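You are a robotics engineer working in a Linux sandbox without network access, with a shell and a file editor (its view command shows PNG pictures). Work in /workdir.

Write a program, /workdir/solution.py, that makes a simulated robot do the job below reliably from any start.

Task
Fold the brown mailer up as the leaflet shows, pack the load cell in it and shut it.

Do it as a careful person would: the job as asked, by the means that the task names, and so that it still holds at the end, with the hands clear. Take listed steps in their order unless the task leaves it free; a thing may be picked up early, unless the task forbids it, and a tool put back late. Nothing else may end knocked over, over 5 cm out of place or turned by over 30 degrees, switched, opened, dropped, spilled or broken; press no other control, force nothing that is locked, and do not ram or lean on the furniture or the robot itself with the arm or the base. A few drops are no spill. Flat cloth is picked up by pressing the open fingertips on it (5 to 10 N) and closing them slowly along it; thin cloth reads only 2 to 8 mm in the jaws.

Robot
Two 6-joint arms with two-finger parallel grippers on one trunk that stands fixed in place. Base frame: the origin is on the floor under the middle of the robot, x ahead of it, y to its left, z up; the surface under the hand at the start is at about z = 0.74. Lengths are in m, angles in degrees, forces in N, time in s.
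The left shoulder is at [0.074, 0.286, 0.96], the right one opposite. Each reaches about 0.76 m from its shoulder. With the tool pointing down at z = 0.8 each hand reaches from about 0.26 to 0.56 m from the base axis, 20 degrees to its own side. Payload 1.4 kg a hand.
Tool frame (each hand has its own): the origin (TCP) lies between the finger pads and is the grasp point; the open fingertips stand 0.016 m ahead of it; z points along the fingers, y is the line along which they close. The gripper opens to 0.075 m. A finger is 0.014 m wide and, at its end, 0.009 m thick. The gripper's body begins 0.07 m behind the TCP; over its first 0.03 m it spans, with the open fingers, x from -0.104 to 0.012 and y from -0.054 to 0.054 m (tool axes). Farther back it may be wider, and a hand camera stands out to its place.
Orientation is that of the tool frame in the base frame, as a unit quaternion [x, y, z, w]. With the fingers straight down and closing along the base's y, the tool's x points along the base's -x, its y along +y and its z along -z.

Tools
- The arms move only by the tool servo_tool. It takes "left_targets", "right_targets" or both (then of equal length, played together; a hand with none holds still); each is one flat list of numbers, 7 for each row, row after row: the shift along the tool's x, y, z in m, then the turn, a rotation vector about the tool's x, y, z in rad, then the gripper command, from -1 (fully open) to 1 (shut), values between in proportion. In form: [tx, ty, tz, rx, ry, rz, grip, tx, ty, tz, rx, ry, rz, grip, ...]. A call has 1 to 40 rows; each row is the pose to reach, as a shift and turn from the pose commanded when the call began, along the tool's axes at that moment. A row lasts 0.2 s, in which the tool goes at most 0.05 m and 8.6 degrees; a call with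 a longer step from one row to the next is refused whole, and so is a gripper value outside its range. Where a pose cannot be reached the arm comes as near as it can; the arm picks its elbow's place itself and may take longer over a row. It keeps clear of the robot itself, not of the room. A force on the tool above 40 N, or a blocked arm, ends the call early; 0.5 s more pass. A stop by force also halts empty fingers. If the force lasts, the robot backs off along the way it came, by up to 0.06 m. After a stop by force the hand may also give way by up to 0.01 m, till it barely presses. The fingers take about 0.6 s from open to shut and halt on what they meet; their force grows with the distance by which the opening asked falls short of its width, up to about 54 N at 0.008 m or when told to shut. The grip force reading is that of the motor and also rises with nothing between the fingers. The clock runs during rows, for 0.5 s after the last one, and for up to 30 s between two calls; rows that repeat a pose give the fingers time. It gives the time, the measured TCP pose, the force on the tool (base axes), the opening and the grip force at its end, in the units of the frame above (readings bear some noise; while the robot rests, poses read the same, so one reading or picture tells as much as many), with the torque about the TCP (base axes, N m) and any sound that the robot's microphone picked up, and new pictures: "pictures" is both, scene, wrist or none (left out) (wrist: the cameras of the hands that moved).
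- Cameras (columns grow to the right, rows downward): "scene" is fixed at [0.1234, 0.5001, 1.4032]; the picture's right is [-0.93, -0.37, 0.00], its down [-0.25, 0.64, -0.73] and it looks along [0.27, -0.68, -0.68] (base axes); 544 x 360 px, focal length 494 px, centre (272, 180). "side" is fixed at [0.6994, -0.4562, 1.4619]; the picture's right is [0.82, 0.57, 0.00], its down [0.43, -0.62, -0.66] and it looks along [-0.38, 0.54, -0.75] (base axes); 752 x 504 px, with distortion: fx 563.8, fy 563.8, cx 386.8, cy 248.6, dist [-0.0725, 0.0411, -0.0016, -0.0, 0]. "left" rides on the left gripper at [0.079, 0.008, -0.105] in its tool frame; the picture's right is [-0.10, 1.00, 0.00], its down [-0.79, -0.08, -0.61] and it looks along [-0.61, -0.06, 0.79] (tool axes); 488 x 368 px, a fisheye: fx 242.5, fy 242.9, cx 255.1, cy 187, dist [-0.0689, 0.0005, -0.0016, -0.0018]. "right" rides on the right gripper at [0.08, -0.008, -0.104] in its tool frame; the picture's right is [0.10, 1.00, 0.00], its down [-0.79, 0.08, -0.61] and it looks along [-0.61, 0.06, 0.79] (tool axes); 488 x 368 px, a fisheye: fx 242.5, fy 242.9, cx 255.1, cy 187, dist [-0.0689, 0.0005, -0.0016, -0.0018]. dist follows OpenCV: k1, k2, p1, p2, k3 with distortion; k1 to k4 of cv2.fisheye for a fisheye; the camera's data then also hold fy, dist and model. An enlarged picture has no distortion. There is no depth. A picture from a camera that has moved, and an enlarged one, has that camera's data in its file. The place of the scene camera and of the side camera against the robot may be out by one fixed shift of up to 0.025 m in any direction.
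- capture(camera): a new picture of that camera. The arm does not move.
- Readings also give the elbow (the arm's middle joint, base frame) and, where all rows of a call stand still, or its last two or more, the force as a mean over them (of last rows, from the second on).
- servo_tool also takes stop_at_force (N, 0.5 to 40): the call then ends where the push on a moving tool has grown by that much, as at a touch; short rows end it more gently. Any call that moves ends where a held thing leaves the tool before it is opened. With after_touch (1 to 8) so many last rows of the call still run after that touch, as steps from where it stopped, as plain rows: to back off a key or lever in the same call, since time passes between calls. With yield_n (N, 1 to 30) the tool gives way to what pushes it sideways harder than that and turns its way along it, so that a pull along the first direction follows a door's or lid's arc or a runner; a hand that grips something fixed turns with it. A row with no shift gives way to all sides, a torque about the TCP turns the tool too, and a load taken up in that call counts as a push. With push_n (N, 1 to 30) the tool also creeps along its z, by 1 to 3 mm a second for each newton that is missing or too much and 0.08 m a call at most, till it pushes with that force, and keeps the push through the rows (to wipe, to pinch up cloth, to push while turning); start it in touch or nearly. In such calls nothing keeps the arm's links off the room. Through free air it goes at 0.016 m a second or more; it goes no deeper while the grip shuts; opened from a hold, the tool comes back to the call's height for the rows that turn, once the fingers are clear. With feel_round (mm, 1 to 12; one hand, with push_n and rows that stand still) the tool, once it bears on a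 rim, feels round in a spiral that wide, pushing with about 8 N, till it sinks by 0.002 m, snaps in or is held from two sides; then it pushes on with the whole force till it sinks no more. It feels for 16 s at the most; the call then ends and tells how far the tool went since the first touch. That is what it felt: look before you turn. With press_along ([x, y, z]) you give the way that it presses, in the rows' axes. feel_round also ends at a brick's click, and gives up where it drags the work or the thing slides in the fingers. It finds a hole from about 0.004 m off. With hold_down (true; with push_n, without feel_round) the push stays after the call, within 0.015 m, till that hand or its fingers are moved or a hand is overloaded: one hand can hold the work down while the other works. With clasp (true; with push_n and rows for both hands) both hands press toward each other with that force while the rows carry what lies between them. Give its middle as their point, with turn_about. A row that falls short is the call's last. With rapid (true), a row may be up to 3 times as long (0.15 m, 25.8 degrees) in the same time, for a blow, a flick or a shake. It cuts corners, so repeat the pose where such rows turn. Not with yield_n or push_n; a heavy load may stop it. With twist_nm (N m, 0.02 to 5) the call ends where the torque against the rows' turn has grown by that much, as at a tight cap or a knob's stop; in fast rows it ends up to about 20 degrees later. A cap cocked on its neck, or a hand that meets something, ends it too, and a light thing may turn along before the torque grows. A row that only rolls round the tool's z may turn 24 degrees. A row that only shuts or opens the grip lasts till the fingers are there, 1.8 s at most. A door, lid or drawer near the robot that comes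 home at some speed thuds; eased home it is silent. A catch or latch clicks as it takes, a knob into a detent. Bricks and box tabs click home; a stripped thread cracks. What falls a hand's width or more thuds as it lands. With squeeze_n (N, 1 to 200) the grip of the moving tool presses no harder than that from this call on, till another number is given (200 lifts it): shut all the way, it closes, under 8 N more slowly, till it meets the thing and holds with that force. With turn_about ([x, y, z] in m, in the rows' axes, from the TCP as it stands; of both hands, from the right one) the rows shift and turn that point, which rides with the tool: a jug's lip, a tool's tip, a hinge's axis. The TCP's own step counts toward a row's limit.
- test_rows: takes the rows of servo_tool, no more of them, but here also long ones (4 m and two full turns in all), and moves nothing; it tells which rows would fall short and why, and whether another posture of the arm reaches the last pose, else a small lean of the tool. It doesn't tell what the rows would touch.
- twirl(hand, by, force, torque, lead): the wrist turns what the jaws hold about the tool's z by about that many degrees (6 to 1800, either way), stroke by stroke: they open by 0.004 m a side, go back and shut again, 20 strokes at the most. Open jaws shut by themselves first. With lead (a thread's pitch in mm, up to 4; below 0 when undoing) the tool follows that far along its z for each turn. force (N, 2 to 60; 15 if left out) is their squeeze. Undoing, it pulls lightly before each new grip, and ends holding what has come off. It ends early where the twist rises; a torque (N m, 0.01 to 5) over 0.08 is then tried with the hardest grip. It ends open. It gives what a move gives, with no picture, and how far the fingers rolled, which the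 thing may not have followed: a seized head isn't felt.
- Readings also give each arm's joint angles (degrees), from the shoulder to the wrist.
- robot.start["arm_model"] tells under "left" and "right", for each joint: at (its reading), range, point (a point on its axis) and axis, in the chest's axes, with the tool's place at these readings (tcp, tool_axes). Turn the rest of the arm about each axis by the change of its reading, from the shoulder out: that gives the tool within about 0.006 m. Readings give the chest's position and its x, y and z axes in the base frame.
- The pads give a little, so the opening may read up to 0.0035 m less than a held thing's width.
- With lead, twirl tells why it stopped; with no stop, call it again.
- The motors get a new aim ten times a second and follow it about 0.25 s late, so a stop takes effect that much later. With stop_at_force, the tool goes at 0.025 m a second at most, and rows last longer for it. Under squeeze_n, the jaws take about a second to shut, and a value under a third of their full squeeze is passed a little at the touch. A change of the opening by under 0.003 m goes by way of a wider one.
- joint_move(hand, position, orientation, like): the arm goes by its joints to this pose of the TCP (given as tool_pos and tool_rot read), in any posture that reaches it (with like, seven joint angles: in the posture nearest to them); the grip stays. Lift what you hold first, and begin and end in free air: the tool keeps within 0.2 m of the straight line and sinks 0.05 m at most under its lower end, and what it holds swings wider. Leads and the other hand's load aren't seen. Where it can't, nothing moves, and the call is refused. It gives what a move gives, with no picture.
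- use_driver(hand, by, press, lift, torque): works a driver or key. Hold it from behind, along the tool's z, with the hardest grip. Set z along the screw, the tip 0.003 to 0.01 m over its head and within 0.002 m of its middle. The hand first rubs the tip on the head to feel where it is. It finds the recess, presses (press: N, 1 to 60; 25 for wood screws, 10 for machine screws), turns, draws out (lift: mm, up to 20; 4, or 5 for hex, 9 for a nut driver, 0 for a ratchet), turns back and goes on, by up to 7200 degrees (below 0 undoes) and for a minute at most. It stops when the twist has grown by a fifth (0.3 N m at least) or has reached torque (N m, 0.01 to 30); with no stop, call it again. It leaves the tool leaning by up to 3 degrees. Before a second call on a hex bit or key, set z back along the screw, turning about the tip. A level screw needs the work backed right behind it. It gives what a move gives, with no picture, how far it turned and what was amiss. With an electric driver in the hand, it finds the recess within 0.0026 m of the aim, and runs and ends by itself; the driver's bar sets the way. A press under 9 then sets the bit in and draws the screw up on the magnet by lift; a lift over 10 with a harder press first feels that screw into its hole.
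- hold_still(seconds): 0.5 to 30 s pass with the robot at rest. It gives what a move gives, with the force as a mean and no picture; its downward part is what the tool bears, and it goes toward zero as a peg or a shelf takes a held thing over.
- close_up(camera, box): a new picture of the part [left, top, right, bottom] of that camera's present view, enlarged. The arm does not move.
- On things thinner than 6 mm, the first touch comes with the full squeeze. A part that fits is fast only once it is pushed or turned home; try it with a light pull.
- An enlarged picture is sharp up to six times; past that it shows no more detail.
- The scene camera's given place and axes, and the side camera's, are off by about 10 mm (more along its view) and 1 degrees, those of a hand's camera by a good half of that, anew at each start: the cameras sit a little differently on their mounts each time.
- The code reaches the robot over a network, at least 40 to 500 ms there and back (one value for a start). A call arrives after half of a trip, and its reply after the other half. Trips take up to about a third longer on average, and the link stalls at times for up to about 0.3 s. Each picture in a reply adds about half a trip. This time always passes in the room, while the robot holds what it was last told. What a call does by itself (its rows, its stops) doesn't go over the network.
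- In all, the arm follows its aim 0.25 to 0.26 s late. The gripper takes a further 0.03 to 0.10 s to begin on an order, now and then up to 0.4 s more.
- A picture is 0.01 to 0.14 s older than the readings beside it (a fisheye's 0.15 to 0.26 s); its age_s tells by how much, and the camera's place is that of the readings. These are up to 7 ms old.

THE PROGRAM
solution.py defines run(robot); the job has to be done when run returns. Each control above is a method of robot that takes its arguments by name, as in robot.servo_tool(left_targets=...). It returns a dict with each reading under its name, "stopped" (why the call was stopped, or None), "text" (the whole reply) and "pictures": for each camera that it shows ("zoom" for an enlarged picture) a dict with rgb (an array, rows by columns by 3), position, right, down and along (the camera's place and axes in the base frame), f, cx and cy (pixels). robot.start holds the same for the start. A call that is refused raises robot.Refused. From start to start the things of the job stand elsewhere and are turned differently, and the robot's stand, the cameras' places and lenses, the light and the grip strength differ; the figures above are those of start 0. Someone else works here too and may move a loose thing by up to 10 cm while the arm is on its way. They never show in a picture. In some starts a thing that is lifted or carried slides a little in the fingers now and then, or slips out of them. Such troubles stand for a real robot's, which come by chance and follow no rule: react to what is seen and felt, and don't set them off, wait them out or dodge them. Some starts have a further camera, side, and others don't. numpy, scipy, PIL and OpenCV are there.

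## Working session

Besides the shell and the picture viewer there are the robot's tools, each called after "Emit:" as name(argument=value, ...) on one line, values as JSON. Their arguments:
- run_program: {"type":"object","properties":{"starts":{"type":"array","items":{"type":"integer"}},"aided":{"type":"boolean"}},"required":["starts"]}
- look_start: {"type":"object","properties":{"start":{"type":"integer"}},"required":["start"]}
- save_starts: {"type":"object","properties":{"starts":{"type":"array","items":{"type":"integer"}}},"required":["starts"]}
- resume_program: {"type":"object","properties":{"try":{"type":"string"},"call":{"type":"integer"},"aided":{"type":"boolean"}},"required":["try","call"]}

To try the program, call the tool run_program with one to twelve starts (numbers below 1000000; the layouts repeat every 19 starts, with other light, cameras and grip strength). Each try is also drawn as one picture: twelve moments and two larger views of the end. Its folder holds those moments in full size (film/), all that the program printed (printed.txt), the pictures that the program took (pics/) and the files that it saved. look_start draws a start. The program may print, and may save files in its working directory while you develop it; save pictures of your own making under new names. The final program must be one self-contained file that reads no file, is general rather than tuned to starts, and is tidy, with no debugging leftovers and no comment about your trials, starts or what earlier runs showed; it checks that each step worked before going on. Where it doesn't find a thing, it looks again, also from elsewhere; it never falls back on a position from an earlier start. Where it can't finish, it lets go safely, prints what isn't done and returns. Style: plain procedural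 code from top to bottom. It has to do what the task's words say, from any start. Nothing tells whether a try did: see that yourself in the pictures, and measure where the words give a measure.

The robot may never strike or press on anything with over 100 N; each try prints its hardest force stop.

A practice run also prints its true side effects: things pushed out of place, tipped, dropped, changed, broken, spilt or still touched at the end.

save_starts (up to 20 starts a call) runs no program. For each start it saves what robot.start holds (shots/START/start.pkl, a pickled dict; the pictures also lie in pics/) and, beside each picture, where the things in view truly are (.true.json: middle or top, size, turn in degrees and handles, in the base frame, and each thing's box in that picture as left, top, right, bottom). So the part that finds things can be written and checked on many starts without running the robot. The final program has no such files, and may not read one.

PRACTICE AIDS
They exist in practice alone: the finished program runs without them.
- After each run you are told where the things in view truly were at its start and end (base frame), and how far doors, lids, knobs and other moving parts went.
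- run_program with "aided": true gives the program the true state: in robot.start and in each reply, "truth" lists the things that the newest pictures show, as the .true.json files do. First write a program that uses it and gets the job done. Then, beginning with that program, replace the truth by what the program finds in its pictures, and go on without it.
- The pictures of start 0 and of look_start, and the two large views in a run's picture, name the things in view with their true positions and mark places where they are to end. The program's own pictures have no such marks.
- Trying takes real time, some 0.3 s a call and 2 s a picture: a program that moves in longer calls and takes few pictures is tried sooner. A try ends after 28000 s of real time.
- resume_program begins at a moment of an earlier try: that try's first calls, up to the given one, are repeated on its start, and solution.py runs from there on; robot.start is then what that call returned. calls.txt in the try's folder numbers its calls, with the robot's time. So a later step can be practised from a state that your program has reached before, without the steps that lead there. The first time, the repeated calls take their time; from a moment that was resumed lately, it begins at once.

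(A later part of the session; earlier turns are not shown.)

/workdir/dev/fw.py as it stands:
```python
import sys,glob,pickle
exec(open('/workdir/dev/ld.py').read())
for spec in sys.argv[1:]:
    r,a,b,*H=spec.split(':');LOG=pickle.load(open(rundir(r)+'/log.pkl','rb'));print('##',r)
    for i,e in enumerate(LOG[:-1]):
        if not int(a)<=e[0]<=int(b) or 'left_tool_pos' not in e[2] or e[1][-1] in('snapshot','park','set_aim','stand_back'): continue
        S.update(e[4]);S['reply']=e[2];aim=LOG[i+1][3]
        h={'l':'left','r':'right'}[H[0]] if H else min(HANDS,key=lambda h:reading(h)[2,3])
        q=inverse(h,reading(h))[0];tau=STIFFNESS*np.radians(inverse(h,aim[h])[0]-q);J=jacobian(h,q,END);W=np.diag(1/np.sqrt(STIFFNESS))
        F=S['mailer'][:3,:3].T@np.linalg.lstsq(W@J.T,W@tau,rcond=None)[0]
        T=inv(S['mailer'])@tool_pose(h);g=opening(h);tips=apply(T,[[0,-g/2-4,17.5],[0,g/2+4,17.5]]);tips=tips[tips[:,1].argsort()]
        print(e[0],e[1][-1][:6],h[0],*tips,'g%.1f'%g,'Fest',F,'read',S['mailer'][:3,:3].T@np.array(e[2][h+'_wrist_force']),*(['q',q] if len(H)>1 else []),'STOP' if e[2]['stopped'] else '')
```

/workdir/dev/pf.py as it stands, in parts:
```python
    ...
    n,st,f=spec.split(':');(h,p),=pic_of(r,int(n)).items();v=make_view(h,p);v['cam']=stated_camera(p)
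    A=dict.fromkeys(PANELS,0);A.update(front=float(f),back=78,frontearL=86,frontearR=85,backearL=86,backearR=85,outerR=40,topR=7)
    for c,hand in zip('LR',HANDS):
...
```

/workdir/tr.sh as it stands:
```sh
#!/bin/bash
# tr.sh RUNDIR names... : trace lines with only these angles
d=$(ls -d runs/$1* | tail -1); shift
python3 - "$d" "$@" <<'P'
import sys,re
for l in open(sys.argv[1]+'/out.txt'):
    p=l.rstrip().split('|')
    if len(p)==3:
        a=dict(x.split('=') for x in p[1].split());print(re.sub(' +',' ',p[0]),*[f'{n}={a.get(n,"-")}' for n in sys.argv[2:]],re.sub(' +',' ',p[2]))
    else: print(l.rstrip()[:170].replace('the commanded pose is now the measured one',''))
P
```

```bash
cd /workdir; for s in 64 73 61; do echo "#### $s"; ./tr.sh 092_start$s front back outerL topL innerL frontearL backearL | sed -n '/== 9/,/pack the load/p' | sed -E 's/frontearL/fe/; s/backearL/be/; s/outerL/o/g; s/topL/t/g; s/innerL/i/g' | cut -c1-150 | head -36; done
```

```text
#### 64
== 9 raise the left side wall call 231 t 548.5
  233 look r [432 189 -88] [ 6.5 14.3  1.6] front=88/88 back=68/68 q 0.95
  243 look l [434 188 -88] [ 5.8 12.4  0.8] front=88/89 back=69/68 q 0.85
  253 look l [435 188 -88] [ 5.4 12.3  1.3] front=88/88 back=70/68 o=46/-99 q 0.86
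== 10 roll the side walls over call 253 t 590.0
 256 hold_lid:1698 r[ 28 -55 36] g2.2  front=72 back=68 o=43 t=3 i=- fe=74 be=83  [431 177 742] -89.0 0
 258 hold_lid:1698 r[ 28 -55 36] g22.0  front=53 back=68 o=42 t=3 i=- fe=74 be=83  [434 178 743] -88.0 2
 260 hold_lid:1698 r[ 82 -98 164] g22.0  front=52 back=68 o=- t=- i=- fe=74 be=83  [434 177 741] -88.0 0
  262 look r [441 189 -87] [ 7.3 12.3  0.9] front=51/52 back=69/68 q 0.94
 265 hold_lid:1700 r[111 77 112] g43.4  front=52 back=68 o=- t=- i=- fe=- be=83  [434 177 741] -88.0 0
 267 hold_lid:1700 r[46 76 86] g43.4  front=52 back=68 o=- t=- i=- fe=- be=83  [434 177 741] -88.0 0
 269 hold_lid:1700 r[45 77 85] g2.5  front=52 back=68 o=- t=- i=- fe=- be=83  [433 177 742] -88.0 1
 271 hold_lid:1702 r[46 42 91] g2.5  front=52 back=88 o=- t=- i=- fe=74 be=83  [434 177 742] -88.0 0
  273 look l [441 189 -87] [ 8.  10.9  1. ] front=52/52 back=89/88 q 0.95
 276 close_side:1735 l[-152 -10 42] g0.0  front=- back=88 o=42 t=3 i=- fe=74 be=83  [433 178 742] -88.0 0
 278 close_side:1735 l[-93 -6 82] g0.0  front=- back=88 o=78 t=5 i=2 fe=81 be=88  [433 178 742] -88.0 0
 280 close_side:1735 l[-60 14 35] g50.5  front=- back=85 o=88 t=74 i=26 fe=93 be=89  [436 178 742] -90.0 0
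  ! 281 ['tuck_side'] stopped stopped in row 12 (left hand): the held thing left the tool; 
 285 close_side:1735 l[-58 1 16] g38.2  front=52 back=88 o=86 t=63 i=82 fe=86 be=89  [436 177 742] -89.0 0
  ! 286 ['tuck_side'] stopped stopped in row 5 (left hand): the held thing left the tool; 
  ! 288 ['set_aim'] stopped stopped (left hand): the held thing left the tool; 
  ! 288 ['set_aim'] stopped (left hand) the held thing left the tool; 
 290 close_side:1735 l[-70 2 16] g13.1 r[46 44 93] g2.5  front=53 back=88 o=90 t=55 i=118 fe=90 be=90  [436 178 742] -89.0 0
 292 close_side:1738 l[-71 2 16] g9.3  front=54 back=88 o=90 t=58 i=120 fe=90 be=90  [436 177 742] -89.0 0
 294 close_side:1738 l[-72 1 14] g8.5  front=54 back=88 o=90 t=59 i=120 fe=90 be=90  [436 178 742] -89.0 0
 296 close_side:1738 l[-64 1 15] g9.0  front=54 back=88 o=90 t=61 i=118 fe=90 be=90  [440 169 742] -86.0 0
 298 close_side:1738 l[-63 1 15] g11.4  front=54 back=88 o=90 t=63 i=116 fe=90 be=90  [441 168 742] -86.0 0
 300 close_side:1738 l[-64 1 15] g14.2  front=55 back=89 o=90 t=65 i=115 fe=90 be=90  [440 168 742] -86.0 0
 302 close_side:1738 l[-66 0 14] g16.9  front=55 back=89 o=90 t=66 i=114 fe=90 be=90  [440 167 742] -85.0 0
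 304 close_side:1738 l[-66 0 14] g19.3  front=55 back=89 o=90 t=67 i=113 fe=90 be=90  [440 167 742] -85.0 0
 306 close_side:1738 l[-65 0 15] g21.5  front=55 back=88 o=90 t=68 i=112 fe=90 be=90  [441 165 742] -85.0 0
 308 close_side:1738 l[-69 -3 8] g9.2  front=55 back=88 o=90 t=65 i=115 fe=90 be=90  [437 173 741] -88.0 0
 310 close_side:1738 l[-68 -8 7] g11.6  front=55 back=88 o=90 t=65 i=114 fe=90 be=90  [435 172 741] -86.0 0
 312 close_side:1738 l[-69 -9 7] g15.9  front=55 back=88 o=90 t=66 i=114 fe=90 be=90  [434 171 741] -86.0 0
 314 close_side:1738 l[-68 -11 8] g19.5  front=55 back=88 o=91 t=67 i=113 fe=90 be=90  [435 169 742] -84.0 0
 316 close_side:1738 l[-67 -11 9] g23.3  front=55 back=88 o=90 t=65 i=114 fe=90 be=90  [436 167 741] -84.0 0
#### 73
== 9 raise the left side wall call 221 t 452.2
  223 look r [428 130 -89] [-3.   6.4  0. ] front=89/89 back=64/64 q 0.90
  233 look l [432 127 -88] [-2.5  2.5  0.6] front=88/89 back=63/65 q 0.89
  243 look l [434 125 -88] [-3.4  2.5  0.5] front=89/88 back=64/65 o=46/-99 q 0.83
== 10 roll the side walls over call 243 t 490.8
 246 hold_lid:1698 r[ 24 -56 38] g2.4  front=72 back=65 o=42 t=7 i=- fe=74 be=84  [438 124 742] -89.0 0
 248 hold_lid:1698 r[ 24 -57 37] g22.2  front=54 back=65 o=42 t=7 i=- fe=74 be=84  [440 124 742] -89.0 1
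 250 hold_lid:1698 r[ 76 -103 166] g22.2  front=52 back=65 o=42 t=- i=- fe=74 be=84  [441 124 741] -88.0 0
  252 look r [437 129 -88] [-3.9  5.3 -0. ] front=53/52 back=65/65 q 0.89
 255 hold_lid:1700 r[110 83 108] g43.9  front=52 back=65 o=- t=- i=- fe=- be=84  [441 124 741] -88.0 0
 257 hold_lid:1700 r[45 81 85] g43.9  front=52 back=65 o=- t=- i=- fe=- be=84  [441 124 741] -88.0 0
 259 hold_lid:1700 r[45 84 85] g2.0  front=52 back=65 o=- t=- i=- fe=- be=84  [441 125 742] -89.0 0
 261 hold_lid:1702 r[45 43 92] g2.0  front=52 back=89 o=- t=- i=- fe=74 be=84  [440 124 742] -88.0 0
  263 look l [437 126 -88] [-2.9  1.8  0.4] front=53/52 back=90/89 q 0.89
 266 close_side:1735 l[-151 -10 43] g0.0  front=- back=89 o=42 t=6 i=- fe=74 be=84  [440 124 742] -88.0 0
 268 close_side:1735 l[-93 -7 80] g0.0  front=- back=89 o=77 t=8 i=2 fe=80 be=88  [440 124 742] -88.0 0
 270 close_side:1735 l[-63 18 38] g49.7  front=- back=86 o=88 t=73 i=27 fe=91 be=89  [443 123 742] -90.0 0
 272 close_side:1735 l[-68 27 37] g37.4  front=- back=85 o=87 t=53 i=97 fe=87 be=89  [450 116 742] -91.0 1
 274 close_side:1735 l[-63 22 35] g11.3 r[49 50 92] g2.0  front=52 back=85 o=90 t=53 i=119 fe=90 be=89  [447 116 742] -89.0 0
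 276 close_side:1738 l[-64 21 35] g8.6  front=53 back=85 o=90 t=55 i=122 fe=90 be=90  [447 116 742] -89.0 0
 278 close_side:1738 l[-66 23 35] g8.8  front=- back=85 o=90 t=57 i=121 fe=90 be=90  [445 117 744] -91.0 3
 280 close_side:1738 l[-65 22 36] g10.9  front=53 back=85 o=90 t=59 i=120 fe=90 be=90  [445 116 744] -91.0 3
 282 close_side:1738 l[-64 22 36] g12.2  front=54 back=85 o=90 t=60 i=120 fe=90 be=90  [445 115 744] -91.0 4
 284 close_side:1738 l[-63 22 37] g13.5  front=54 back=85 o=90 t=60 i=120 fe=90 be=90  [445 113 744] -91.0 4
 286 close_side:1738 l[-63 23 37] g15.3  front=54 back=84 o=90 t=60 i=120 fe=90 be=90  [446 112 745] -91.0 4
 288 close_side:1738 l[-63 23 37] g16.9  front=54 back=84 o=90 t=60 i=120 fe=90 be=90  [446 112 745] -92.0 4
 290 close_side:1738 l[-61 24 38] g18.2  front=54 back=84 o=90 t=60 i=120 fe=90 be=90  [447 110 745] -92.0 4
 292 close_side:1738 l[-63 19 30] g8.8  front=54 back=82 o=90 t=61 i=118 fe=90 be=90  [448 113 741] -91.0 0
 294 close_side:1738 l[-62 17 30] g11.2  front=54 back=81 o=90 t=63 i=117 fe=90 be=90  [448 113 741] -91.0 0
 296 close_side:1738 l[-63 17 31] g14.1  front=55 back=80 o=90 t=63 i=116 fe=90 be=90  [447 113 741] -91.0 0
 298 close_side:1738 l[-63 16 31] g16.5  front=55 back=79 o=90 t=63 i=117 fe=90 be=90  [447 112 741] -91.0 0
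 300 close_side:1738 l[-62 17 32] g19.0  front=55 back=77 o=90 t=61 i=119 fe=90 be=90  [448 109 742] -92.0 0
 302 close_side:1738 l[-64 17 30] g8.6  front=55 back=78 o=90 t=61 i=118 fe=90 be=90  [446 114 741] -90.0 0
 304 close_side:1741 l[-65 11 24] g12.2  front=54 back=81 o=90 t=60 i=115 fe=90 be=89  [445 117 742] -90.0 0
 306 close_side:1738 l[-66 10 23] g8.3  front=54 back=81 o=90 t=61 i=119 fe=90 be=90  [445 117 742] -90.0 0
 308 close_side:1738 l[-67 9 23] g8.2  front=54 back=81 o=90 t=61 i=118 fe=90 be=90  [444 117 742] -90.0 1
#### 61
== 9 raise the left side wall call 230 t 513.7
  232 look r [424 148 -89] [ 0.7 18.2  2.3] front=89/88 back=68/68 q 0.94
  242 look l [424 148 -89] [-0.5 16.8  2.4] front=86/89 back=68/68 q 0.97
  252 look l [427 145 -88] [-0.3 16.3  2.5] front=86/88 back=69/68 o=45/-99 q 0.97
== 10 roll the side walls over call 252 t 555.0
 255 hold_lid:1698 r[ 27 -55 37] g1.9  front=72 back=68 o=43 t=2 i=- fe=75 be=85  [427 131 742] -91.0 0
 257 hold_lid:1698 r[ 28 -56 36] g22.2  front=61 back=68 o=43 t=2 i=- fe=75 be=85  [427 131 741] -91.0 0
 259 hold_lid:1698 r[ 82 -97 165] g22.2  front=61 back=68 o=43 t=- i=- fe=75 be=85  [427 131 741] -91.0 0
  261 look r [429 148 -89] [ 2.  16.5  2.4] front=61/61 back=69/68 q 0.92
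 264 hold_lid:1700 r[110 79 111] g44.0  front=61 back=68 o=- t=- i=- fe=75 be=85  [427 131 741] -91.0 0
 266 hold_lid:1700 r[45 78 85] g44.0  front=61 back=68 o=43 t=- i=- fe=- be=85  [427 131 741] -91.0 0
 268 hold_lid:1700 r[44 80 86] g2.3  front=61 back=68 o=43 t=- i=- fe=- be=85  [429 132 742] -91.0 1
 270 hold_lid:1702 r[44 42 92] g2.3  front=61 back=90 o=- t=- i=- fe=75 be=85  [429 131 742] -91.0 0
  272 look l [429 148 -89] [-0.1 16.5  2.4] front=61/61 back=90/90 q 0.98
 275 close_side:1735 l[-151 -12 41] g0.1  front=- back=90 o=43 t=2 i=- fe=75 be=85  [429 131 742] -91.0 0
 277 close_side:1735 l[-93 -7 81] g0.1  front=- back=90 o=79 t=4 i=2 fe=83 be=88  [429 131 742] -91.0 0
 279 close_side:1735 l[-65 18 37] g49.9  front=- back=87 o=89 t=88 i=10 fe=89 be=89  [431 131 742] -93.0 0
 281 close_side:1735 l[-70 30 39] g36.8  front=- back=87 o=88 t=91 i=56 fe=88 be=89  [438 125 742] -95.0 0
  ! 282 ['tuck_side'] stopped stopped in row 5 (left hand): the held thing left the tool; 
 286 close_side:1735 l[-61 31 41] g13.7 r[55 52 91] g2.5  front=- back=88 o=89 t=96 i=64 fe=89 be=89  [440 122 742] -94.0 0
 288 close_side:1738 l[-61 31 41] g13.3  front=- back=88 o=89 t=95 i=65 fe=89 be=89  [440 122 742] -94.0 0
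 290 close_side:1738 l[-62 33 42] g13.0  front=- back=85 o=89 t=95 i=65 fe=89 be=89  [435 123 745] -97.0 5
 292 close_side:1738 l[-62 34 43] g15.3  front=- back=83 o=89 t=94 i=67 fe=89 be=89  [436 123 745] -97.0 5
 294 close_side:1738 l[-63 34 44] g15.7  front=- back=82 o=89 t=92 i=69 fe=89 be=89  [436 123 745] -97.0 5
 296 close_side:1738 l[-63 34 44] g16.3  front=59 back=81 o=89 t=91 i=71 fe=89 be=89  [436 123 745] -98.0 4
 298 close_side:1738 l[-63 33 44] g16.8  front=59 back=80 o=89 t=87 i=76 fe=89 be=90  [436 123 744] -98.0 4
 300 close_side:1738 l[-64 32 44] g16.6  front=59 back=78 o=89 t=82 i=84 fe=89 be=89  [436 123 744] -98.0 3
 302 close_side:1738 l[-64 32 45] g16.6  front=59 back=76 o=89 t=78 i=90 fe=89 be=89  [436 123 743] -99.0 3
 304 close_side:1738 l[-65 31 41] g11.8  front=59 back=75 o=89 t=78 i=91 fe=89 be=89  [437 124 741] -98.0 0
 306 close_side:1738 l[-64 29 42] g13.4  front=59 back=75 o=89 t=78 i=91 fe=89 be=89  [437 124 741] -97.0 0
 308 close_side:1738 l[-64 29 42] g14.4  front=59 back=75 o=89 t=77 i=91 fe=89 be=90  [437 124 741] -97.0 0
 310 close_side:1738 l[-64 28 43] g15.2  front=59 back=73 o=89 t=78 i=92 fe=89 be=89  [437 123 741] -98.0 0
 312 close_side:1738 l[-66 28 43] g15.7  front=59 back=70 o=89 t=77 i=93 fe=88 be=89  [436 124 742] -98.0 0
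 314 close_side:1738 l[-66 31 42] g11.9  front=59 back=71 o=89 t=77 i=94 fe=88 be=89  [436 124 741] -98.0 0
 316 close_side:1741 l[-67 11 23] g13.7  front=59 back=75 o=90 t=71 i=101 fe=90 be=93  [427 128 742] -94.0 0
 318 close_side:1738 l[-68 10 23] g9.2  front=59 back=76 o=90 t=69 i=111 fe=90 be=90  [426 128 742] -93.0 0
```

```bash
cd /workdir; for s in 61 66 70 72 74; do echo "#### $s"; grep -E '^(>>|FAILED|CRASH|DONE)' runs/092_start$s/out.txt | cut -c1-140; grep -E '^==' runs/092_start$s/out.txt | awk '{printf "%s:%s ", $2, $(NF-2)} END {print ""}'; grep -E 'heard' runs/092_start$s/out.txt | tr -s ' ' | tr '\n' ';'; echo; done; for s in 64 26 49 68 69 73 75; do echo "#### $s"; grep -E '^(>>|FAILED|CRASH|DONE)' runs/092_start$s/out.txt | cut -c1-110| head -4; done
echo; echo "gap-13 states (all traced runs)"; python3 - <<'P'
import glob,re
for f in sorted(glob.glob('runs/08[4-9]_*/out.txt')+glob.glob('runs/09*_*/out.txt')):
    L=open(f).read().split('\n')
    for l in L:
        m=re.match(r'\s+(\d+) (tuck_side|close_side|seat_with_lid_drawn):\d+ ([lr])\[([^\]]*)\] g([\d.]+)( [lr]\[)',l)
        if m and 11.5<float(m[5])<16:
            a=dict(x.split('=') for x in l.split('|')[1].split());t=m[3].upper()
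            v=[a.get(n+t) for n in('outer','top','inner')]
            if all(v) and ('092' not in f or t=='R'): print(f[5:16],m[1],t,m[4],m[5],v,sum(map(int,v)),'back',a.get('back'))
P
```

```text
#### 61
DONE t 1039.2
0:0 1:10 2:348, 3:55 4:98 5:150 6:176 7:196 8:218 9:230 10:252 11:437 12:455 13:541 
 ! 354 ['seat_tab'] heard click; ! 420 ['seat_tab'] heard click;
#### 66
>> 303 Trying to roll the side walls over: the left inner wall did not come down.
DONE t 1118.4
0:0 1:10 2:224, 3:55 4:97 5:136 6:162 7:182 8:204 9:216 10:240 11:451 12:469 13:560 
 ! 348 ['seat_tab'] heard click; ! 418 ['seat_tab'] heard click;
#### 70
>> 53 Trying to raise the front wall: stopped in row 3 (left hand): the force on the tool passed its limit at 40 N (the readings are from af
DONE t 920.3
0:0 1:10 2:384, 3:43 4:92 5:144 6:170 7:190 8:212 9:224 10:246 11:376 12:394 13:482 
 ! 289 ['seat_tab'] heard click; ! 359 ['seat_tab'] heard click;
#### 72
DONE t 1139.1
0:0 1:10 2:384, 3:55 4:109 5:148 6:161 7:181 8:203 9:215 10:237 11:424 12:442 13:528 
 ! 340 ['seat_tab'] heard click; ! 407 ['seat_tab'] heard click;
#### 74
DONE t 859.8
0:0 1:10 2:424, 3:43 4:77 5:126 6:139 7:159 8:181 9:193 10:215 11:367 12:385 13:472 
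 ! 259 ['seat_tab'] heard click; ! 333 ['seat_tab'] heard click;
#### 64
CRASH     TRUTH.clear(); r = S['robot'].capture(camera=CAM); t = TRUTH.get('brown mailer', {})
#### 26
CRASH     TRUTH.clear(); r = S['robot'].capture(camera=CAM); t = TRUTH.get('brown mailer', {})
#### 49
>> 504 Trying to roll the side walls over: the left inner wall did not come down.
CRASH     TRUTH.clear(); r = S['robot'].capture(camera=CAM); t = TRUTH.get('brown mailer', {})
#### 68
CRASH     TRUTH.clear(); r = S['robot'].capture(camera=CAM); t = TRUTH.get('brown mailer', {})
#### 69
CRASH     TRUTH.clear(); r = S['robot'].capture(camera=CAM); t = TRUTH.get('brown mailer', {})
#### 73
CRASH     TRUTH.clear(); r = S['robot'].capture(camera=CAM); t = TRUTH.get('brown mailer', {})
#### 75
CRASH     TRUTH.clear(); r = S['robot'].capture(camera=CAM); t = TRUTH.get('brown mailer', {})

gap-13 states (all traced runs)
090_start49 257 L -71   0  16 12.7 ['89', '71', '104'] 264 back 67
090_start49 280 L -70   0  16 12.5 ['90', '70', '108'] 268 back 67
090_start49 332 R 69 -1 16 13.5 ['89', '72', '102'] 263 back 87
090_start49 355 R 70  0 17 12.8 ['90', '70', '104'] 264 back 86
090_start51 285 L -69  -4  14 13.1 ['89', '71', '104'] 264 back 68
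090_start51 305 L -71  -4  15 13.6 ['90', '71', '103'] 264 back 68
090_start51 354 R 70 -3 15 13.5 ['90', '71', '102'] 263 back 86
090_start51 377 R 70 -2 14 13.2 ['90', '70', '104'] 264 back 86
090_start53 236 L -69  -2  13 13.2 ['90', '70', '108'] 268 back 66
090_start53 259 L -71  -1  17 12.9 ['90', '70', '105'] 265 back 66
090_start53 308 R 70  0 17 13.6 ['90', '70', '108'] 268 back 86
092_start61 392 R 69 -3 13 12.9 ['90', '71', '105'] 266 back 78
092_start66 386 R 70 -2 16 12.8 ['90', '70', '104'] 264 back 88
092_start70 327 R 70  0 17 13.5 ['90', '71', '105'] 266 back 87
092_start72 379 R 70 -2 15 13.8 ['89', '71', '104'] 264 back 81
092_start74 297 R 68 -1 18 13.2 ['90', '71', '103'] 264 back 88
```

```bash
cd /workdir; python3 - <<'P'
import glob,re
for f in sorted(glob.glob('runs/08[3-9]_*/out.txt')+glob.glob('runs/09*_*/out.txt')):
    L=open(f).read().split('\n')
    i=next((i for i,l in enumerate(L) if l.startswith('==') and 'roll the' in l),None)
    if i is None: continue
    out=[];n=0
    for l in L[i+1:]:
        if ' look ' in l:
            fr=re.search(r'front=(\S+)',l);b=re.search(r' back=(\S+)',l);t=re.search(r'topL=(\S+)',l)
            out.append(f"{l.split()[0]}{l.split()[2]} f{fr[1]} b{b[1]}"+(f" t{t[1]}" if t else ''));n+=1
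        elif 'click' in l: out.append('CLICK'+l.split()[1]);
        elif l.startswith('>>'): out.append('TROUBLE')
        if n>=6: break
    fmax=re.findall(r'front=\d+/(\d+)',' '.join(L[:i]))
    print(f[5:16],' | '.join(out[1:]).replace('/-99','')[:170])
P
```

```text
086_start11 222l f90/90 b66/66 | 237r f76/74 b68/66 t84/72 | CLICK246 | 255l f64 b85 t82/80 | 260l f65/61 b82/87 | 268r f89/88 b86/87
086_start13 221l f88/89 b67/66 | 239r f67/66 b69/66 t85/72 | CLICK247 | 256l f60/58 b84 t82/79 | 259l f59/58 b85/84 | 267r f87/86 b84/84
086_start15 219l f90/89 b65/65 | 237r f58/57 b66/66 t85/72 | CLICK246 | 255l f59/56 b84 t82/79 | 258l f58/56 b85/85 | 266r f88/88 b86/85
086_start16 220l f87/89 b71/68 | 238r f57/56 b68/68 t85/71 | CLICK247 | 256l f55/56 b87 t82/78 | 259l f56/56 b86/85 | 267r f87/88 b86/85
086_start17 228l f86/89 b64/64 | 246r f75/75 b66/65 t84/71 | CLICK255 | 264l f58 b88 t82/79 | 267l f57/57 b88/86 | 275r f87/87 b88/86
086_start18 231l f89/89 b66/67 | 249r f73/72 b68/68 t85/71 | CLICK258 | 267l f61 b82 t82/80 | 270l f58/57 b85/85 | 278r f87/86 b84/85
086_start2/ 233l f90/89 b70/69 | 251r f70/72 b71/69 t84/72 | CLICK260 | 269l f58 b89 t82/79 | 272l f58/56 b89/88 | 280r f85/87 b89/88
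086_start4/ 233l f89/88 b68/68 | 251r f59/57 b69/68 t84/71 | CLICK260 | 269l f58 b86 t82/80 | 272l f58/56 b87/87 | 280r f87/87 b87/87
086_start8/ 246l f86/89 b64/62 | 264r f60/59 b65/64 t85/72 | CLICK273 | 282l f58 b86 t82/80 | 285l f59/58 b86/85 | 293r f87/88 b85/85
087_start0/ 270l f88/89 b66/65 | 288r f56/56 b67/66 t84/72 | CLICK298 | 307l f57 b86 t82/79 | 310l f57/56 b87/87 | 318r f85/88 b87/86
087_start1/ 231l f87/89 b70/69 | 246r f63/62 b70/68 t81/72 | CLICK255 | 264l f61 b89 t82/80 | 267l f61/61 b90/87 | 275r f87/88 b88/87
087_start10 220l f86/89 b68/67 | 238r f58/56 b68/67 t86/72 | CLICK249 | 258l f57 b88 t82/78 | 261l f56/56 b90/88 | 269r f85/88 b88/87
087_start12 220l f89/89 b67/66 | 238r f73/75 b70/67 t82/71 | CLICK247 | 256l f62 b86 t82/81 | 259l f61/61 b86/85 | 267r f88/88 b86/85
087_start13 222l f88/89 b66/65 | 240r f56/55 b66/66 t84/71 | CLICK250 | 259l f56/56 b86 t83/79 | 262l f56/56 b86/84 | 270r f90/86 b83/84
087_start3/ 239l f89/90 b66/65 | 257r f78/77 b66/65 t84/71 | CLICK266 | 275l f63 b87 t82/80 | 278l f62/61 b87/86 | 286r f90/89 b87/86
087_start5/ 232l f85/89 b66/67 | 250r f72/72 b68/68 t84/71 | CLICK259 | 268l f61/57 b84 t81/80 | 271l f60/57 b83/85 | 279r f87/86 b85/85
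087_start6/ 234l f87/89 b68/68 | 252r f75/75 b70/68 t84/71 | CLICK261 | 270l f65 b84 t82/79 | 273l f65/64 b84/85 | 281r f89/87 b86/85
087_start7/ 230l f88/89 b69/68 | 248r f72/72 b69/68 t84/71 | CLICK259 | 268l f61 b82 t82/78 | 271l f57/56 b85 | 279r f88/87 b84/85
087_start9/ 246l f88/91 b65/64 | 264r f78/77 b64/65 t82/71 | CLICK272 | 281l f59 b86 t82/80 | 284l f59/59 b87/85 | 292r f88/88 b86/85
088_start17 214l f91/89 b63/63 | 232r f73/73 b65/65 t84/71 | CLICK242 | 251l f65/62 b85 t82/80 | 254l f63/62 b86/86 | 262r f87/86 b84/86
088_start20 220l f87/89 b69/68 | 238r f56/56 b70/68 t85/71 | 262l f55 b80 t83/70 | 265l f55/56 b79/77 | 272r f86/88 b78/76 t83/51
088_start21 239l f94/89 b70/68 | 257r f70/72 b71/68 t85/72 | CLICK268 | 277l f59 b87 t82/80 | 280l f58/56 b88/86 | 288r f89/87 b87/86
088_start22 253l f89/89 b69/67 | 271r f57/56 b69/68 t84/72 | CLICK281 | 290l f57 b87 t82/79 | 293l f57/56 b87/86 | 301r f89/88 b88/86
088_start23 233l f85/89 b70/69 | 251r f72/73 b72/69 t85/71 | CLICK262 | 271l f58 b87 t82/79 | 274l f57/56 b87/86 | 282r f87/87 b86/86
088_start24 219l f87/88 b67/67 | 237r f68/69 b69/67 t81/71 | CLICK247 | 256l f62/56 b85 t81/79 | 259l f60/56 b84/86 | 267r f86/85 b87/86
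088_start26 244l f90/89 b68/67 | 265r f70/70 b70/67 t84/71 | CLICK274 | 283l f58/56 b85 t80/79 | 286l f57/56 b86/85 | 294r f88/86 b84/84
088_start27 220l f89/89 b67/65 | 238r f57/56 b66/66 t85/72 | CLICK248 | 257l f57 b86 t82/79 | 260l f57/56 b86/85 | 268r f86/88 b87/85
088_start28 237l f91/92 b68/66 | 255r f77/76 b65/67 t84/71 | CLICK263 | 272l f60 b85 t82/80 | 275l f59/58 b86/85 | 283r f89/88 b86/85
088_start29 255l f86/89 b69/67 | 273r f56/56 b69/67 t85/72 | CLICK282 | 291l f57/56 b87 t82/79 | 294l f56/56 b89/87 | 302r f86/88 b88/87
088_start31 231l f88/90 b69/66 | 252r f77/77 b69/66 t84/70 | CLICK261 | 270l f62 b86 t82/80 | 273l f62/62 b87/86 | 281r f87/88 b86/85
089_start30 231l f90/89 b70/69 | 257r f64/63 b71/68 t82/72 | CLICK265 | 274l f62 b89 t80/80 | 277l f62/62 b89/87 | 285r f87/88 b88/87
089_start32 230l f88/89 b66/65 | 255l f86/88 b66/66 t86/70 | 257l f88/88 b67/66 | 267r f89/89 b66/66 | 269r f89/89 b67/66
089_start33 323l f90/89 b66/66 | 349r f77/75 b65/66 t80/70 | CLICK358 | 369l f68/59 b85 t78/79 | 374l f63/59 b85 | 382r f87/87 b88/84
089_start34 266l f90/89 b67/65 | 292r f72/71 b69/66 t83/71 | CLICK302 | 311l f58/56 b85 t79/79 | 314l f57/56 b86/85 | 322r f87/87 b86/85
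089_start35 218l f90/89 b63/66 | 245r f62/62 b64/66 t83/72 | CLICK254 | 266l f61 b86 t80/81 | 269l f61/61 b86/86 | 277r f90/89 b86/86
089_start36 221l f90/89 b66/65 | 247r f61/61 b65/65 t83/72 | CLICK256 | 265l f61/60 b86 t79/80 | 268l f61/60 b85/84 | 276r f87/86 b84/84
089_start37 276l f85/89 b65/67 | 302r f61/59 b67/67 t83/71 | CLICK310 | 319l f60 b85 t80/80 | 322l f59/58 b86/85 | 330r f86/87 b85/85
089_start38 243l f92/88 b69/69 | 265l f89/89 b70/68 t48/54 | 267l f90/89 b70/68 | TROUBLE | 294r f54/52 b69/69 t57 | 302l f90/88 b70/69 t55/10
089_start39 275l f88/88 b71/70 | 301r f60/58 b70/69 t83/71 | CLICK311 | 320l f58 b87 t80/79 | 323l f58/57 b87/87 | 331r f87/88 b88/86
089_start41 256l f89/89 b69/68 | 282r f57/56 b69/68 t83/71 | CLICK293 | 302l f58 b86 t80/78 | 305l f57/56 b88/86 | 313r f88/88 b86/85
089_start44 279l f90/90 b72/69 | 307r f76/76 b71/70 t83/71 | CLICK316 | 329l f64/63 b93 t79/80 | 332l f62/63 b90/86 | 340r f88/87 b90/86
089_start47 252l f91/89 b70/68 | 278r f73/72 b70/68 t82/71 | CLICK290 | 299l f58 b86 t80/79 | 302l f57/56 b87/86 | 310r f85/88 b86/86
090_start49 237l f90/90 b69/67 | 262l f90/88 b69/67 t50/55 | 264l f90/88 b70/67 | 286r f73/73 b70/67 t82/71 | CLICK296 | 307l f57/56 b86 t80/80
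090_start51 265l f88/89 b70/69 | 290l f88/90 b71/68 t51/54 | 292l f88/90 b71/68 | 311r f61/61 b69/68 t82/71 | CLICK323 | 332l f61 b87 t75/79
090_start53 216l f87/89 b66/65 | 241l f88/89 b64/66 t83/70 | 243l f88/89 b64/66 | 265r f61/59 b64/66 t83/71 | CLICK274 | 283l f60 b86 t80/81
092_start26 263l f52/52 b90/89 | 384l f52/52 b91/90 t51 | 386l f51/52 b93/90 | 503l f51/52 b93/89 t52 | 505l f51/52 b92/90
092_start49 265l f49 b90/89 | 374l f48 b93/89 t52/40 | 376l f49 b91/89 | 487l f49 b92/88 t54/40 | 489l f49 b90/88
092_start61 272l f61/61 b90/90 | CLICK354 | 365l f59/59 b83/78 t83/79 | 367l f58/59 b81/78 | 378r f88/88 b77/78 | 402l f86/88 b79/78
092_start64 273l f52/52 b89/88 | 391l f52 b91/89 t50/41 | 393l f51 b92/90 | 513l f51 b94/91 t51/42 | 515l f51/52 b95/91
092_start66 260l f58/58 b92/90 | TROUBLE | 314r f58/57 b82/79 t18 | 325l f57/57 b90/88 | CLICK348 | 359l f57/57 b90/89 t80/79 | 361l f57/57 b91/89
092_start68 263l f51/51 b91/89 | 372l f50 b91/88 t51/38 | 374l f50 b92/89 | 491l f50 b93/89 t51/38 | 493l f50 b91/90
092_start69 250l f55/55 b90/90 | 366l f55/55 b90/89 t46 | 368l f55/55 b89/89 | 482l f55/55 b89/91 t51 | 484l f55/55 b91/91
092_start70 266l f56/56 b89/88 | CLICK289 | 300l f56/56 b89/87 t80/78 | 302l f55/56 b89/87 | 313r f86/88 b86/87 | 345l f87/88 b86/87
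092_start72 257l f54/53 b88/88 | CLICK340 | 351l f54/56 b88/82 t80/78 | 353l f55/56 b86/82 | 365r f87/89 b80/81 | 389l f87/88 b80/81
092_start73 263l f53/52 b90/89 | 375l f52/52 b90/88 t50 | 377l f52/52 b90/88 | 486l f52/52 b90/89 t50 | 488l f52/52 b89/89
092_start74 235l f59/58 b93/87 | CLICK259 | 270l f59/58 b95/88 t79/79 | 272l f59/58 b94/88 | 283r f84/87 b90/88 | 317l f85/82 b90/88
092_start75 250l f54/53 b90/90 | 368l f53 b89/88 t51/41 | 370l f53 b89/88 | 490l f53/53 b91/89 t52 | 492l f53/53 b91/89
```

```bash
cd /workdir; for s in 70 74 72; do echo "#### $s"; ./tr.sh 092_start$s front back outerL topL innerL | sed -n '/== 10/,/pack the load/p' | sed -E 's/outerL/o/g; s/topL/t/g; s/innerL/i/g; s/close_side://; s/ +/ /g' | grep -v "left the tool" | cut -c1-110 | sed -n '9,26p'; done
```

```text
#### 70
 264 hold_lid:1702 r[46 42 93] g2.1 front=56 back=88 o=- t=- i=- [430 175 742] -88.0 0
 266 look l [430 181 -87] [-0.4 6. 1.3] front=56/56 back=89/88 q 0.94
 269 1735 l[-151 -13 44] g0.4 front=- back=88 o=42 t=6 i=- [430 175 742] -88.0 0
 271 1735 l[-93 -8 81] g0.4 front=- back=88 o=78 t=8 i=2 [430 175 742] -88.0 0
 273 1735 l[-60 16 36] g49.8 front=- back=84 o=90 t=69 i=31 [433 176 742] -90.0 0
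 275 1735 l[-60 -2 14] g36.2 front=56 back=86 o=87 t=86 i=61 [431 175 742] -88.0 0
 280 1735 l[-71 -2 14] g13.2 r[45 44 93] g2.1 front=56 back=87 o=90 t=73 i=106 [430 174 742] -88.0 0
 282 1738 l[-72 -2 14] g8.8 front=56 back=87 o=90 t=74 i=106 [430 174 742] -88.0 0
 284 1738 l[-71 -3 13] g8.8 front=56 back=87 o=90 t=74 i=106 [430 174 742] -88.0 0
 286 1738 l[-66 -5 13] g9.8 front=56 back=87 o=90 t=77 i=103 [432 168 742] -85.0 0
 288 1738 l[-67 -5 12] g13.1 front=56 back=87 o=90 t=79 i=102 [432 168 742] -85.0 0
 ! 289 ['seat_tab'] heard click
 290 1738 l[-68 -6 12] g15.4 front=56 back=87 o=90 t=80 i=101 [432 168 742] -84.0 0
 292 1738 l[-70 -4 10] g9.0 front=56 back=87 o=90 t=78 i=102 [432 172 742] -87.0 0
 294 1746 l[-70 -2 11] g25.8 front=56 back=87 o=90 t=78 i=101 [433 172 742] -87.0 0
 296 1746 l[-71 -10 62] g25.8 front=56 back=- o=90 t=78 i=101 [433 173 742] -88.0 0
 298 1746 l[-109 -5 122] g25.8 front=- back=87 o=90 t=78 i=- [433 173 742] -88.0 0
 300 look l [434 180 -87] [0.8 6.6 1.2] front=56/56 back=89/87 o=92/-99 t=80/78 i=100/-99 q 0.94
#### 74
 233 hold_lid:1702 r[45 41 91] g2.0 front=58 back=87 o=- t=- i=- [426 217 742] -88.0 0
 235 look l [420 217 -88] [-5.9 -0.1 0.2] front=59/58 back=93/87 q 0.82
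 238 1735 l[-152 -11 40] g0.3 front=- back=88 o=42 t=4 i=- [426 217 742] -88.0 0
 240 1735 l[-94 -5 81] g0.3 front=- back=88 o=78 t=6 i=2 [426 217 742] -88.0 1
 242 1735 l[-63 17 34] g50.0 front=- back=84 o=90 t=87 i=14 [429 218 742] -90.0 0
 247 1735 l[-59 1 15] g37.1 front=58 back=87 o=89 t=93 i=51 [428 217 742] -88.0 0
 252 1735 l[-72 1 16] g12.4 r[44 46 91] g2.0 front=58 back=87 o=90 t=70 i=108 [428 217 742] -88.0 0
 254 1738 l[-72 1 16] g8.7 front=58 back=87 o=90 t=72 i=108 [428 217 742] -88.0 0
 256 1738 l[-72 0 15] g8.7 front=58 back=87 o=90 t=72 i=108 [428 217 742] -88.0 0
 258 1738 l[-68 -3 15] g10.0 front=58 back=88 o=91 t=76 i=104 [428 213 742] -86.0 1
 ! 259 ['seat_tab'] heard click
 260 1738 l[-68 -5 14] g13.1 front=58 back=88 o=90 t=80 i=101 [428 212 742] -85.0 0
 262 1738 l[-71 0 14] g9.7 front=58 back=88 o=90 t=80 i=101 [429 214 742] -87.0 0
 264 1746 l[-70 0 14] g25.3 front=58 back=88 o=90 t=79 i=100 [429 215 742] -88.0 0
 266 1746 l[-70 -11 62] g25.3 front=- back=88 o=90 t=79 i=100 [430 215 742] -88.0 0
 268 1746 l[-109 -7 120] g25.3 front=- back=88 o=90 t=79 i=- [430 215 742] -88.0 0
 270 look l [424 215 -88] [-6. 0. 0.4] front=59/58 back=95/88 o=89/-99 t=79/79 i=99/-99 q 0.82
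 272 look l [425 215 -88] [-4.9 0. 0.3] front=59/58 back=94/88 q 0.83
#### 72
 255 hold_lid:1702 r[44 41 93] g2.3 front=53 back=88 o=- t=- i=- [454 170 742] -89.0 0
 257 look l [446 180 -88] [-8. 9.6 1.2] front=54/53 back=88/88 q 0.91
 260 1735 l[-152 -11 42] g0.1 front=- back=89 o=43 t=3 i=- [454 170 742] -89.0 0
 262 1735 l[-93 -6 82] g0.1 front=- back=89 o=79 t=4 i=2 [454 170 742] -89.0 0
 264 1735 l[-64 19 38] g49.9 front=- back=85 o=88 t=75 i=26 [457 170 741] -91.0 0
 266 1735 l[-71 27 37] g38.4 front=- back=85 o=87 t=57 i=96 [464 164 743] -93.0 2
 268 1735 l[-65 22 33] g13.2 r[50 51 92] g2.3 front=54 back=84 o=89 t=65 i=106 [462 164 741] -91.0 0
 270 1738 l[-65 21 32] g9.8 front=54 back=85 o=90 t=65 i=113 [461 164 741] -91.0 0
 272 1738 l[-66 22 34] g8.4 front=- back=85 o=90 t=65 i=115 [459 164 744] -92.0 4
 274 1738 l[-60 21 34] g8.8 front=- back=84 o=90 t=66 i=114 [460 158 745] -91.0 5
 276 1738 l[-60 21 34] g11.9 front=55 back=83 o=90 t=67 i=113 [460 156 745] -91.0 4
 278 1738 l[-61 22 34] g13.8 front=55 back=81 o=90 t=66 i=114 [461 157 745] -92.0 4
 280 1738 l[-61 22 34] g15.6 front=55 back=79 o=90 t=66 i=114 [460 157 744] -92.0 4
 282 1738 l[-62 22 34] g17.2 front=55 back=78 o=90 t=65 i=114 [461 156 744] -93.0 4
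 284 1738 l[-62 22 35] g18.6 front=55 back=76 o=90 t=65 i=114 [461 156 744] -93.0 3
 286 1738 l[-62 17 28] g8.7 front=55 back=74 o=90 t=68 i=112 [459 158 741] -92.0 0
 288 1738 l[-62 15 27] g11.1 front=56 back=75 o=90 t=71 i=109 [458 158 741] -91.0 0
 290 1738 l[-63 14 27] g14.0 front=56 back=74 o=90 t=71 i=109 [458 158 742] -91.0 0
```

```bash
cd /workdir; python3 - <<'P'
import cv2,numpy as np
ims=[cv2.imread(f'runs/092_start{s}/tr{n:03d}.jpg') for s,n in ((61,279),(61,286),(61,318),(73,274),(74,242),(74,252))]
ims=[cv2.resize(i[40:300,100:440],None,fx=1.5,fy=1.5,interpolation=cv2.INTER_CUBIC) for i in ims]
cv2.imwrite('/tmp/s.jpg',np.vstack([np.hstack(ims[:3]),np.hstack(ims[3:])]))
P
./tr.sh 092_start61 front back outerL topL innerL | sed -n '/== 10/,/pack the load/p' | sed -E 's/outerL/o/g; s/topL/t/g; s/innerL/i/g; s/close_side://; s/ +/ /g' | grep -v "left the tool" | cut -c1-110 | sed -n '30,56p'; python3 dev/fw.py 88.20:238:262:l 2>&1 | cut -c1-150 | head -30
```

```text
 316 1741 l[-67 11 23] g13.7 front=59 back=75 o=90 t=71 i=101 [427 128 742] -94.0 0
 318 1738 l[-68 10 23] g9.2 front=59 back=76 o=90 t=69 i=111 [426 128 742] -93.0 0
 320 1738 l[-69 8 22] g9.1 front=59 back=76 o=90 t=71 i=109 [426 128 742] -93.0 1
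 322 1738 l[-68 4 21] g11.8 front=59 back=76 o=90 t=75 i=105 [424 127 742] -91.0 1
 324 1738 l[-69 3 20] g13.6 front=59 back=76 o=91 t=76 i=104 [424 126 742] -91.0 0
 326 1738 l[-70 2 20] g15.8 front=59 back=76 o=91 t=76 i=104 [424 126 742] -91.0 0
 328 1738 l[-69 3 20] g17.5 front=59 back=76 o=91 t=76 i=104 [425 124 742] -91.0 0
 330 1738 l[-68 3 21] g19.6 front=59 back=76 o=90 t=76 i=104 [425 123 742] -91.0 0
 332 1738 l[-68 3 22] g22.0 front=59 back=76 o=91 t=76 i=104 [426 122 742] -91.0 0
 334 1738 l[-69 -7 8] g9.2 front=59 back=76 o=90 t=74 i=106 [421 127 742] -91.0 0
 336 1738 l[-68 -11 7] g12.2 front=59 back=77 o=91 t=77 i=104 [419 126 742] -90.0 0
 338 1738 l[-69 -14 7] g16.6 front=59 back=77 o=91 t=78 i=102 [419 125 742] -89.0 0
 340 1738 l[-71 -14 8] g21.1 front=59 back=77 o=91 t=78 i=103 [418 125 742] -89.0 0
 342 1738 l[-70 -14 10] g25.1 front=59 back=77 o=91 t=76 i=104 [419 123 742] -89.0 0
 347 1738 l[-69 -6 9] g9.4 front=59 back=78 o=90 t=75 i=105 [423 126 742] -92.0 0
 349 1741 l[-69 0 16] g14.3 front=59 back=78 o=90 t=76 i=103 [422 127 742] -92.0 0
 351 1738 l[-69 0 16] g8.8 front=59 back=78 o=90 t=76 i=104 [422 127 742] -92.0 0
 353 1738 l[-68 -2 14] g8.8 front=59 back=78 o=90 t=76 i=104 [422 127 742] -92.0 0
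 ! 354 ['seat_tab'] heard click
 355 1738 l[-66 -5 13] g11.1 front=59 back=78 o=91 t=79 i=101 [421 124 742] -90.0 0
 357 1738 l[-68 -1 14] g9.3 front=59 back=78 o=90 t=79 i=101 [423 125 742] -91.0 0
 359 1746 l[-69 0 14] g26.1 front=59 back=78 o=89 t=79 i=100 [423 126 742] -91.0 0
 361 1746 l[-70 -10 62] g26.1 front=- back=78 o=89 t=79 i=100 [423 126 742] -92.0 0
 363 1746 l[-108 -4 120] g26.1 front=- back=78 o=89 t=79 i=- [423 126 742] -92.0 0
 365 look l [425 143 -89] [ 1.5 17. 2.6] front=59/59 back=83/78 o=90/-99 t=83/79 i=100/-99 q 0.97
 367 look l [424 143 -89] [ 1.5 16.3 2.5] front=58/59 back=81/78 q 0.98
 378 look r [432 144 -90] [-0.9 19.1 2.1] front=88/88 back=77/78 q 0.98
## 88.20
239 grip_l l [-57.  -6.  15.] [-78.  -6.  14.] g12.7 Fest [0. 0. 0.] read [-0.  0. -0.] 
240 grip_l l [-57.  -6.  15.] [-78.  -6.  14.] g12.7 Fest [0. 0. 0.] read [-0.  0. -0.] 
241 grip_l l [-57.  -6.  15.] [-78.  -6.  14.] g12.7 Fest [0. 0. 0.] read [-1. -0. -0.] 
242 pinch_ l [-56.  -6.  15.] [-77.  -6.  15.] g12.6 Fest [-0.  0.  0.] read [-1. -1.  1.] 
243 seat_w l [-56.  -6.  15.] [-77.  -6.  15.] g12.4 Fest [-0.  0.  0.] read [-0.  1.  1.] 
244 seat_t l [-81.  -0.  15.] [-64.   0.  15.] g9.0 Fest [ 0. -0.  0.] read [ 1. -0. -0.] 
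245 seat_t l [-80.  -2.  13.] [-63.  -2.  13.] g8.9 Fest [ 0. -0. -4.] read [ 1. -0.  3.] 
246 seat_t l [-81.  -6.  13.] [-62.  -5.  11.] g10.5 Fest [ 0.  1. -6.] read [-6. -3.  6.] 
247 seat_t l [-83.  -8.  13.] [-62.  -6.  11.] g13.5 Fest [ 0.  2. -6.] read [-4. -0.  8.] 
248 seat_t l [-85.  -9.  14.] [-61.  -6.  10.] g16.1 Fest [ 0.  1. -6.] read [-5. -1.  6.] 
249 seat_t l [-88. -10.  15.] [-62.  -6.   9.] g19.0 Fest [ 0.  1. -6.] read [-6. -2.  7.] 
250 seat_t l [-80.  -6.   6.] [-62.  -6.   6.] g9.6 Fest [-1. -2. -3.] read [1. 2. 2.] 
251 seat_t l [-80.  -9.   7.] [-61.  -8.   5.] g11.8 Fest [-0. -0. -5.] read [-5. -2.  6.] 
252 seat_t l [-83. -11.   8.] [-60.  -9.   5.] g15.4 Fest [-0.  0. -6.] read [-7. -1.  8.] 
253 seat_t l [-86. -13.  10.] [-60. -10.   5.] g19.0 Fest [ 0.  1. -7.] read [-8. -3.  9.] 
254 seat_t l [-80.  -6.   7.] [-62.  -6.   7.] g10.1 Fest [-1. -1.  1.] read [ 4.  3. -0.] 
255 leave_ l [-81.  -7.   7.] [-64.  -6.   7.] g9.3 Fest [-0. -1.  1.] read [2. 3. 0.] 
256 leave_ l [-81.  -7.   7.] [-64.  -6.   7.] g9.2 Fest [-0. -1.  1.] read [2. 3. 0.] 
257 leave_ l [-81.  -7.   7.] [-64.  -7.   7.] g9.2 Fest [-0. -1.  1.] read [ 2.  2. -0.] 
258 leave_ l [-35. -15.  28.] [-99.  -1.   9.] g59.9 Fest [-1. -1.  2.] read [ 1.  1. -1.] 
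259 leave_ l [-36. -24.  78.] [-100.  -10.   59.] g59.9 Fest [-0. -1.  2.] read [-0.  2. -1.] 
260 leave_ l [-76. -20. 137.] [-140.   -6.  118.] g59.9 Fest [-0. -1.  2.] read [ 2.  1. -2.] 
```

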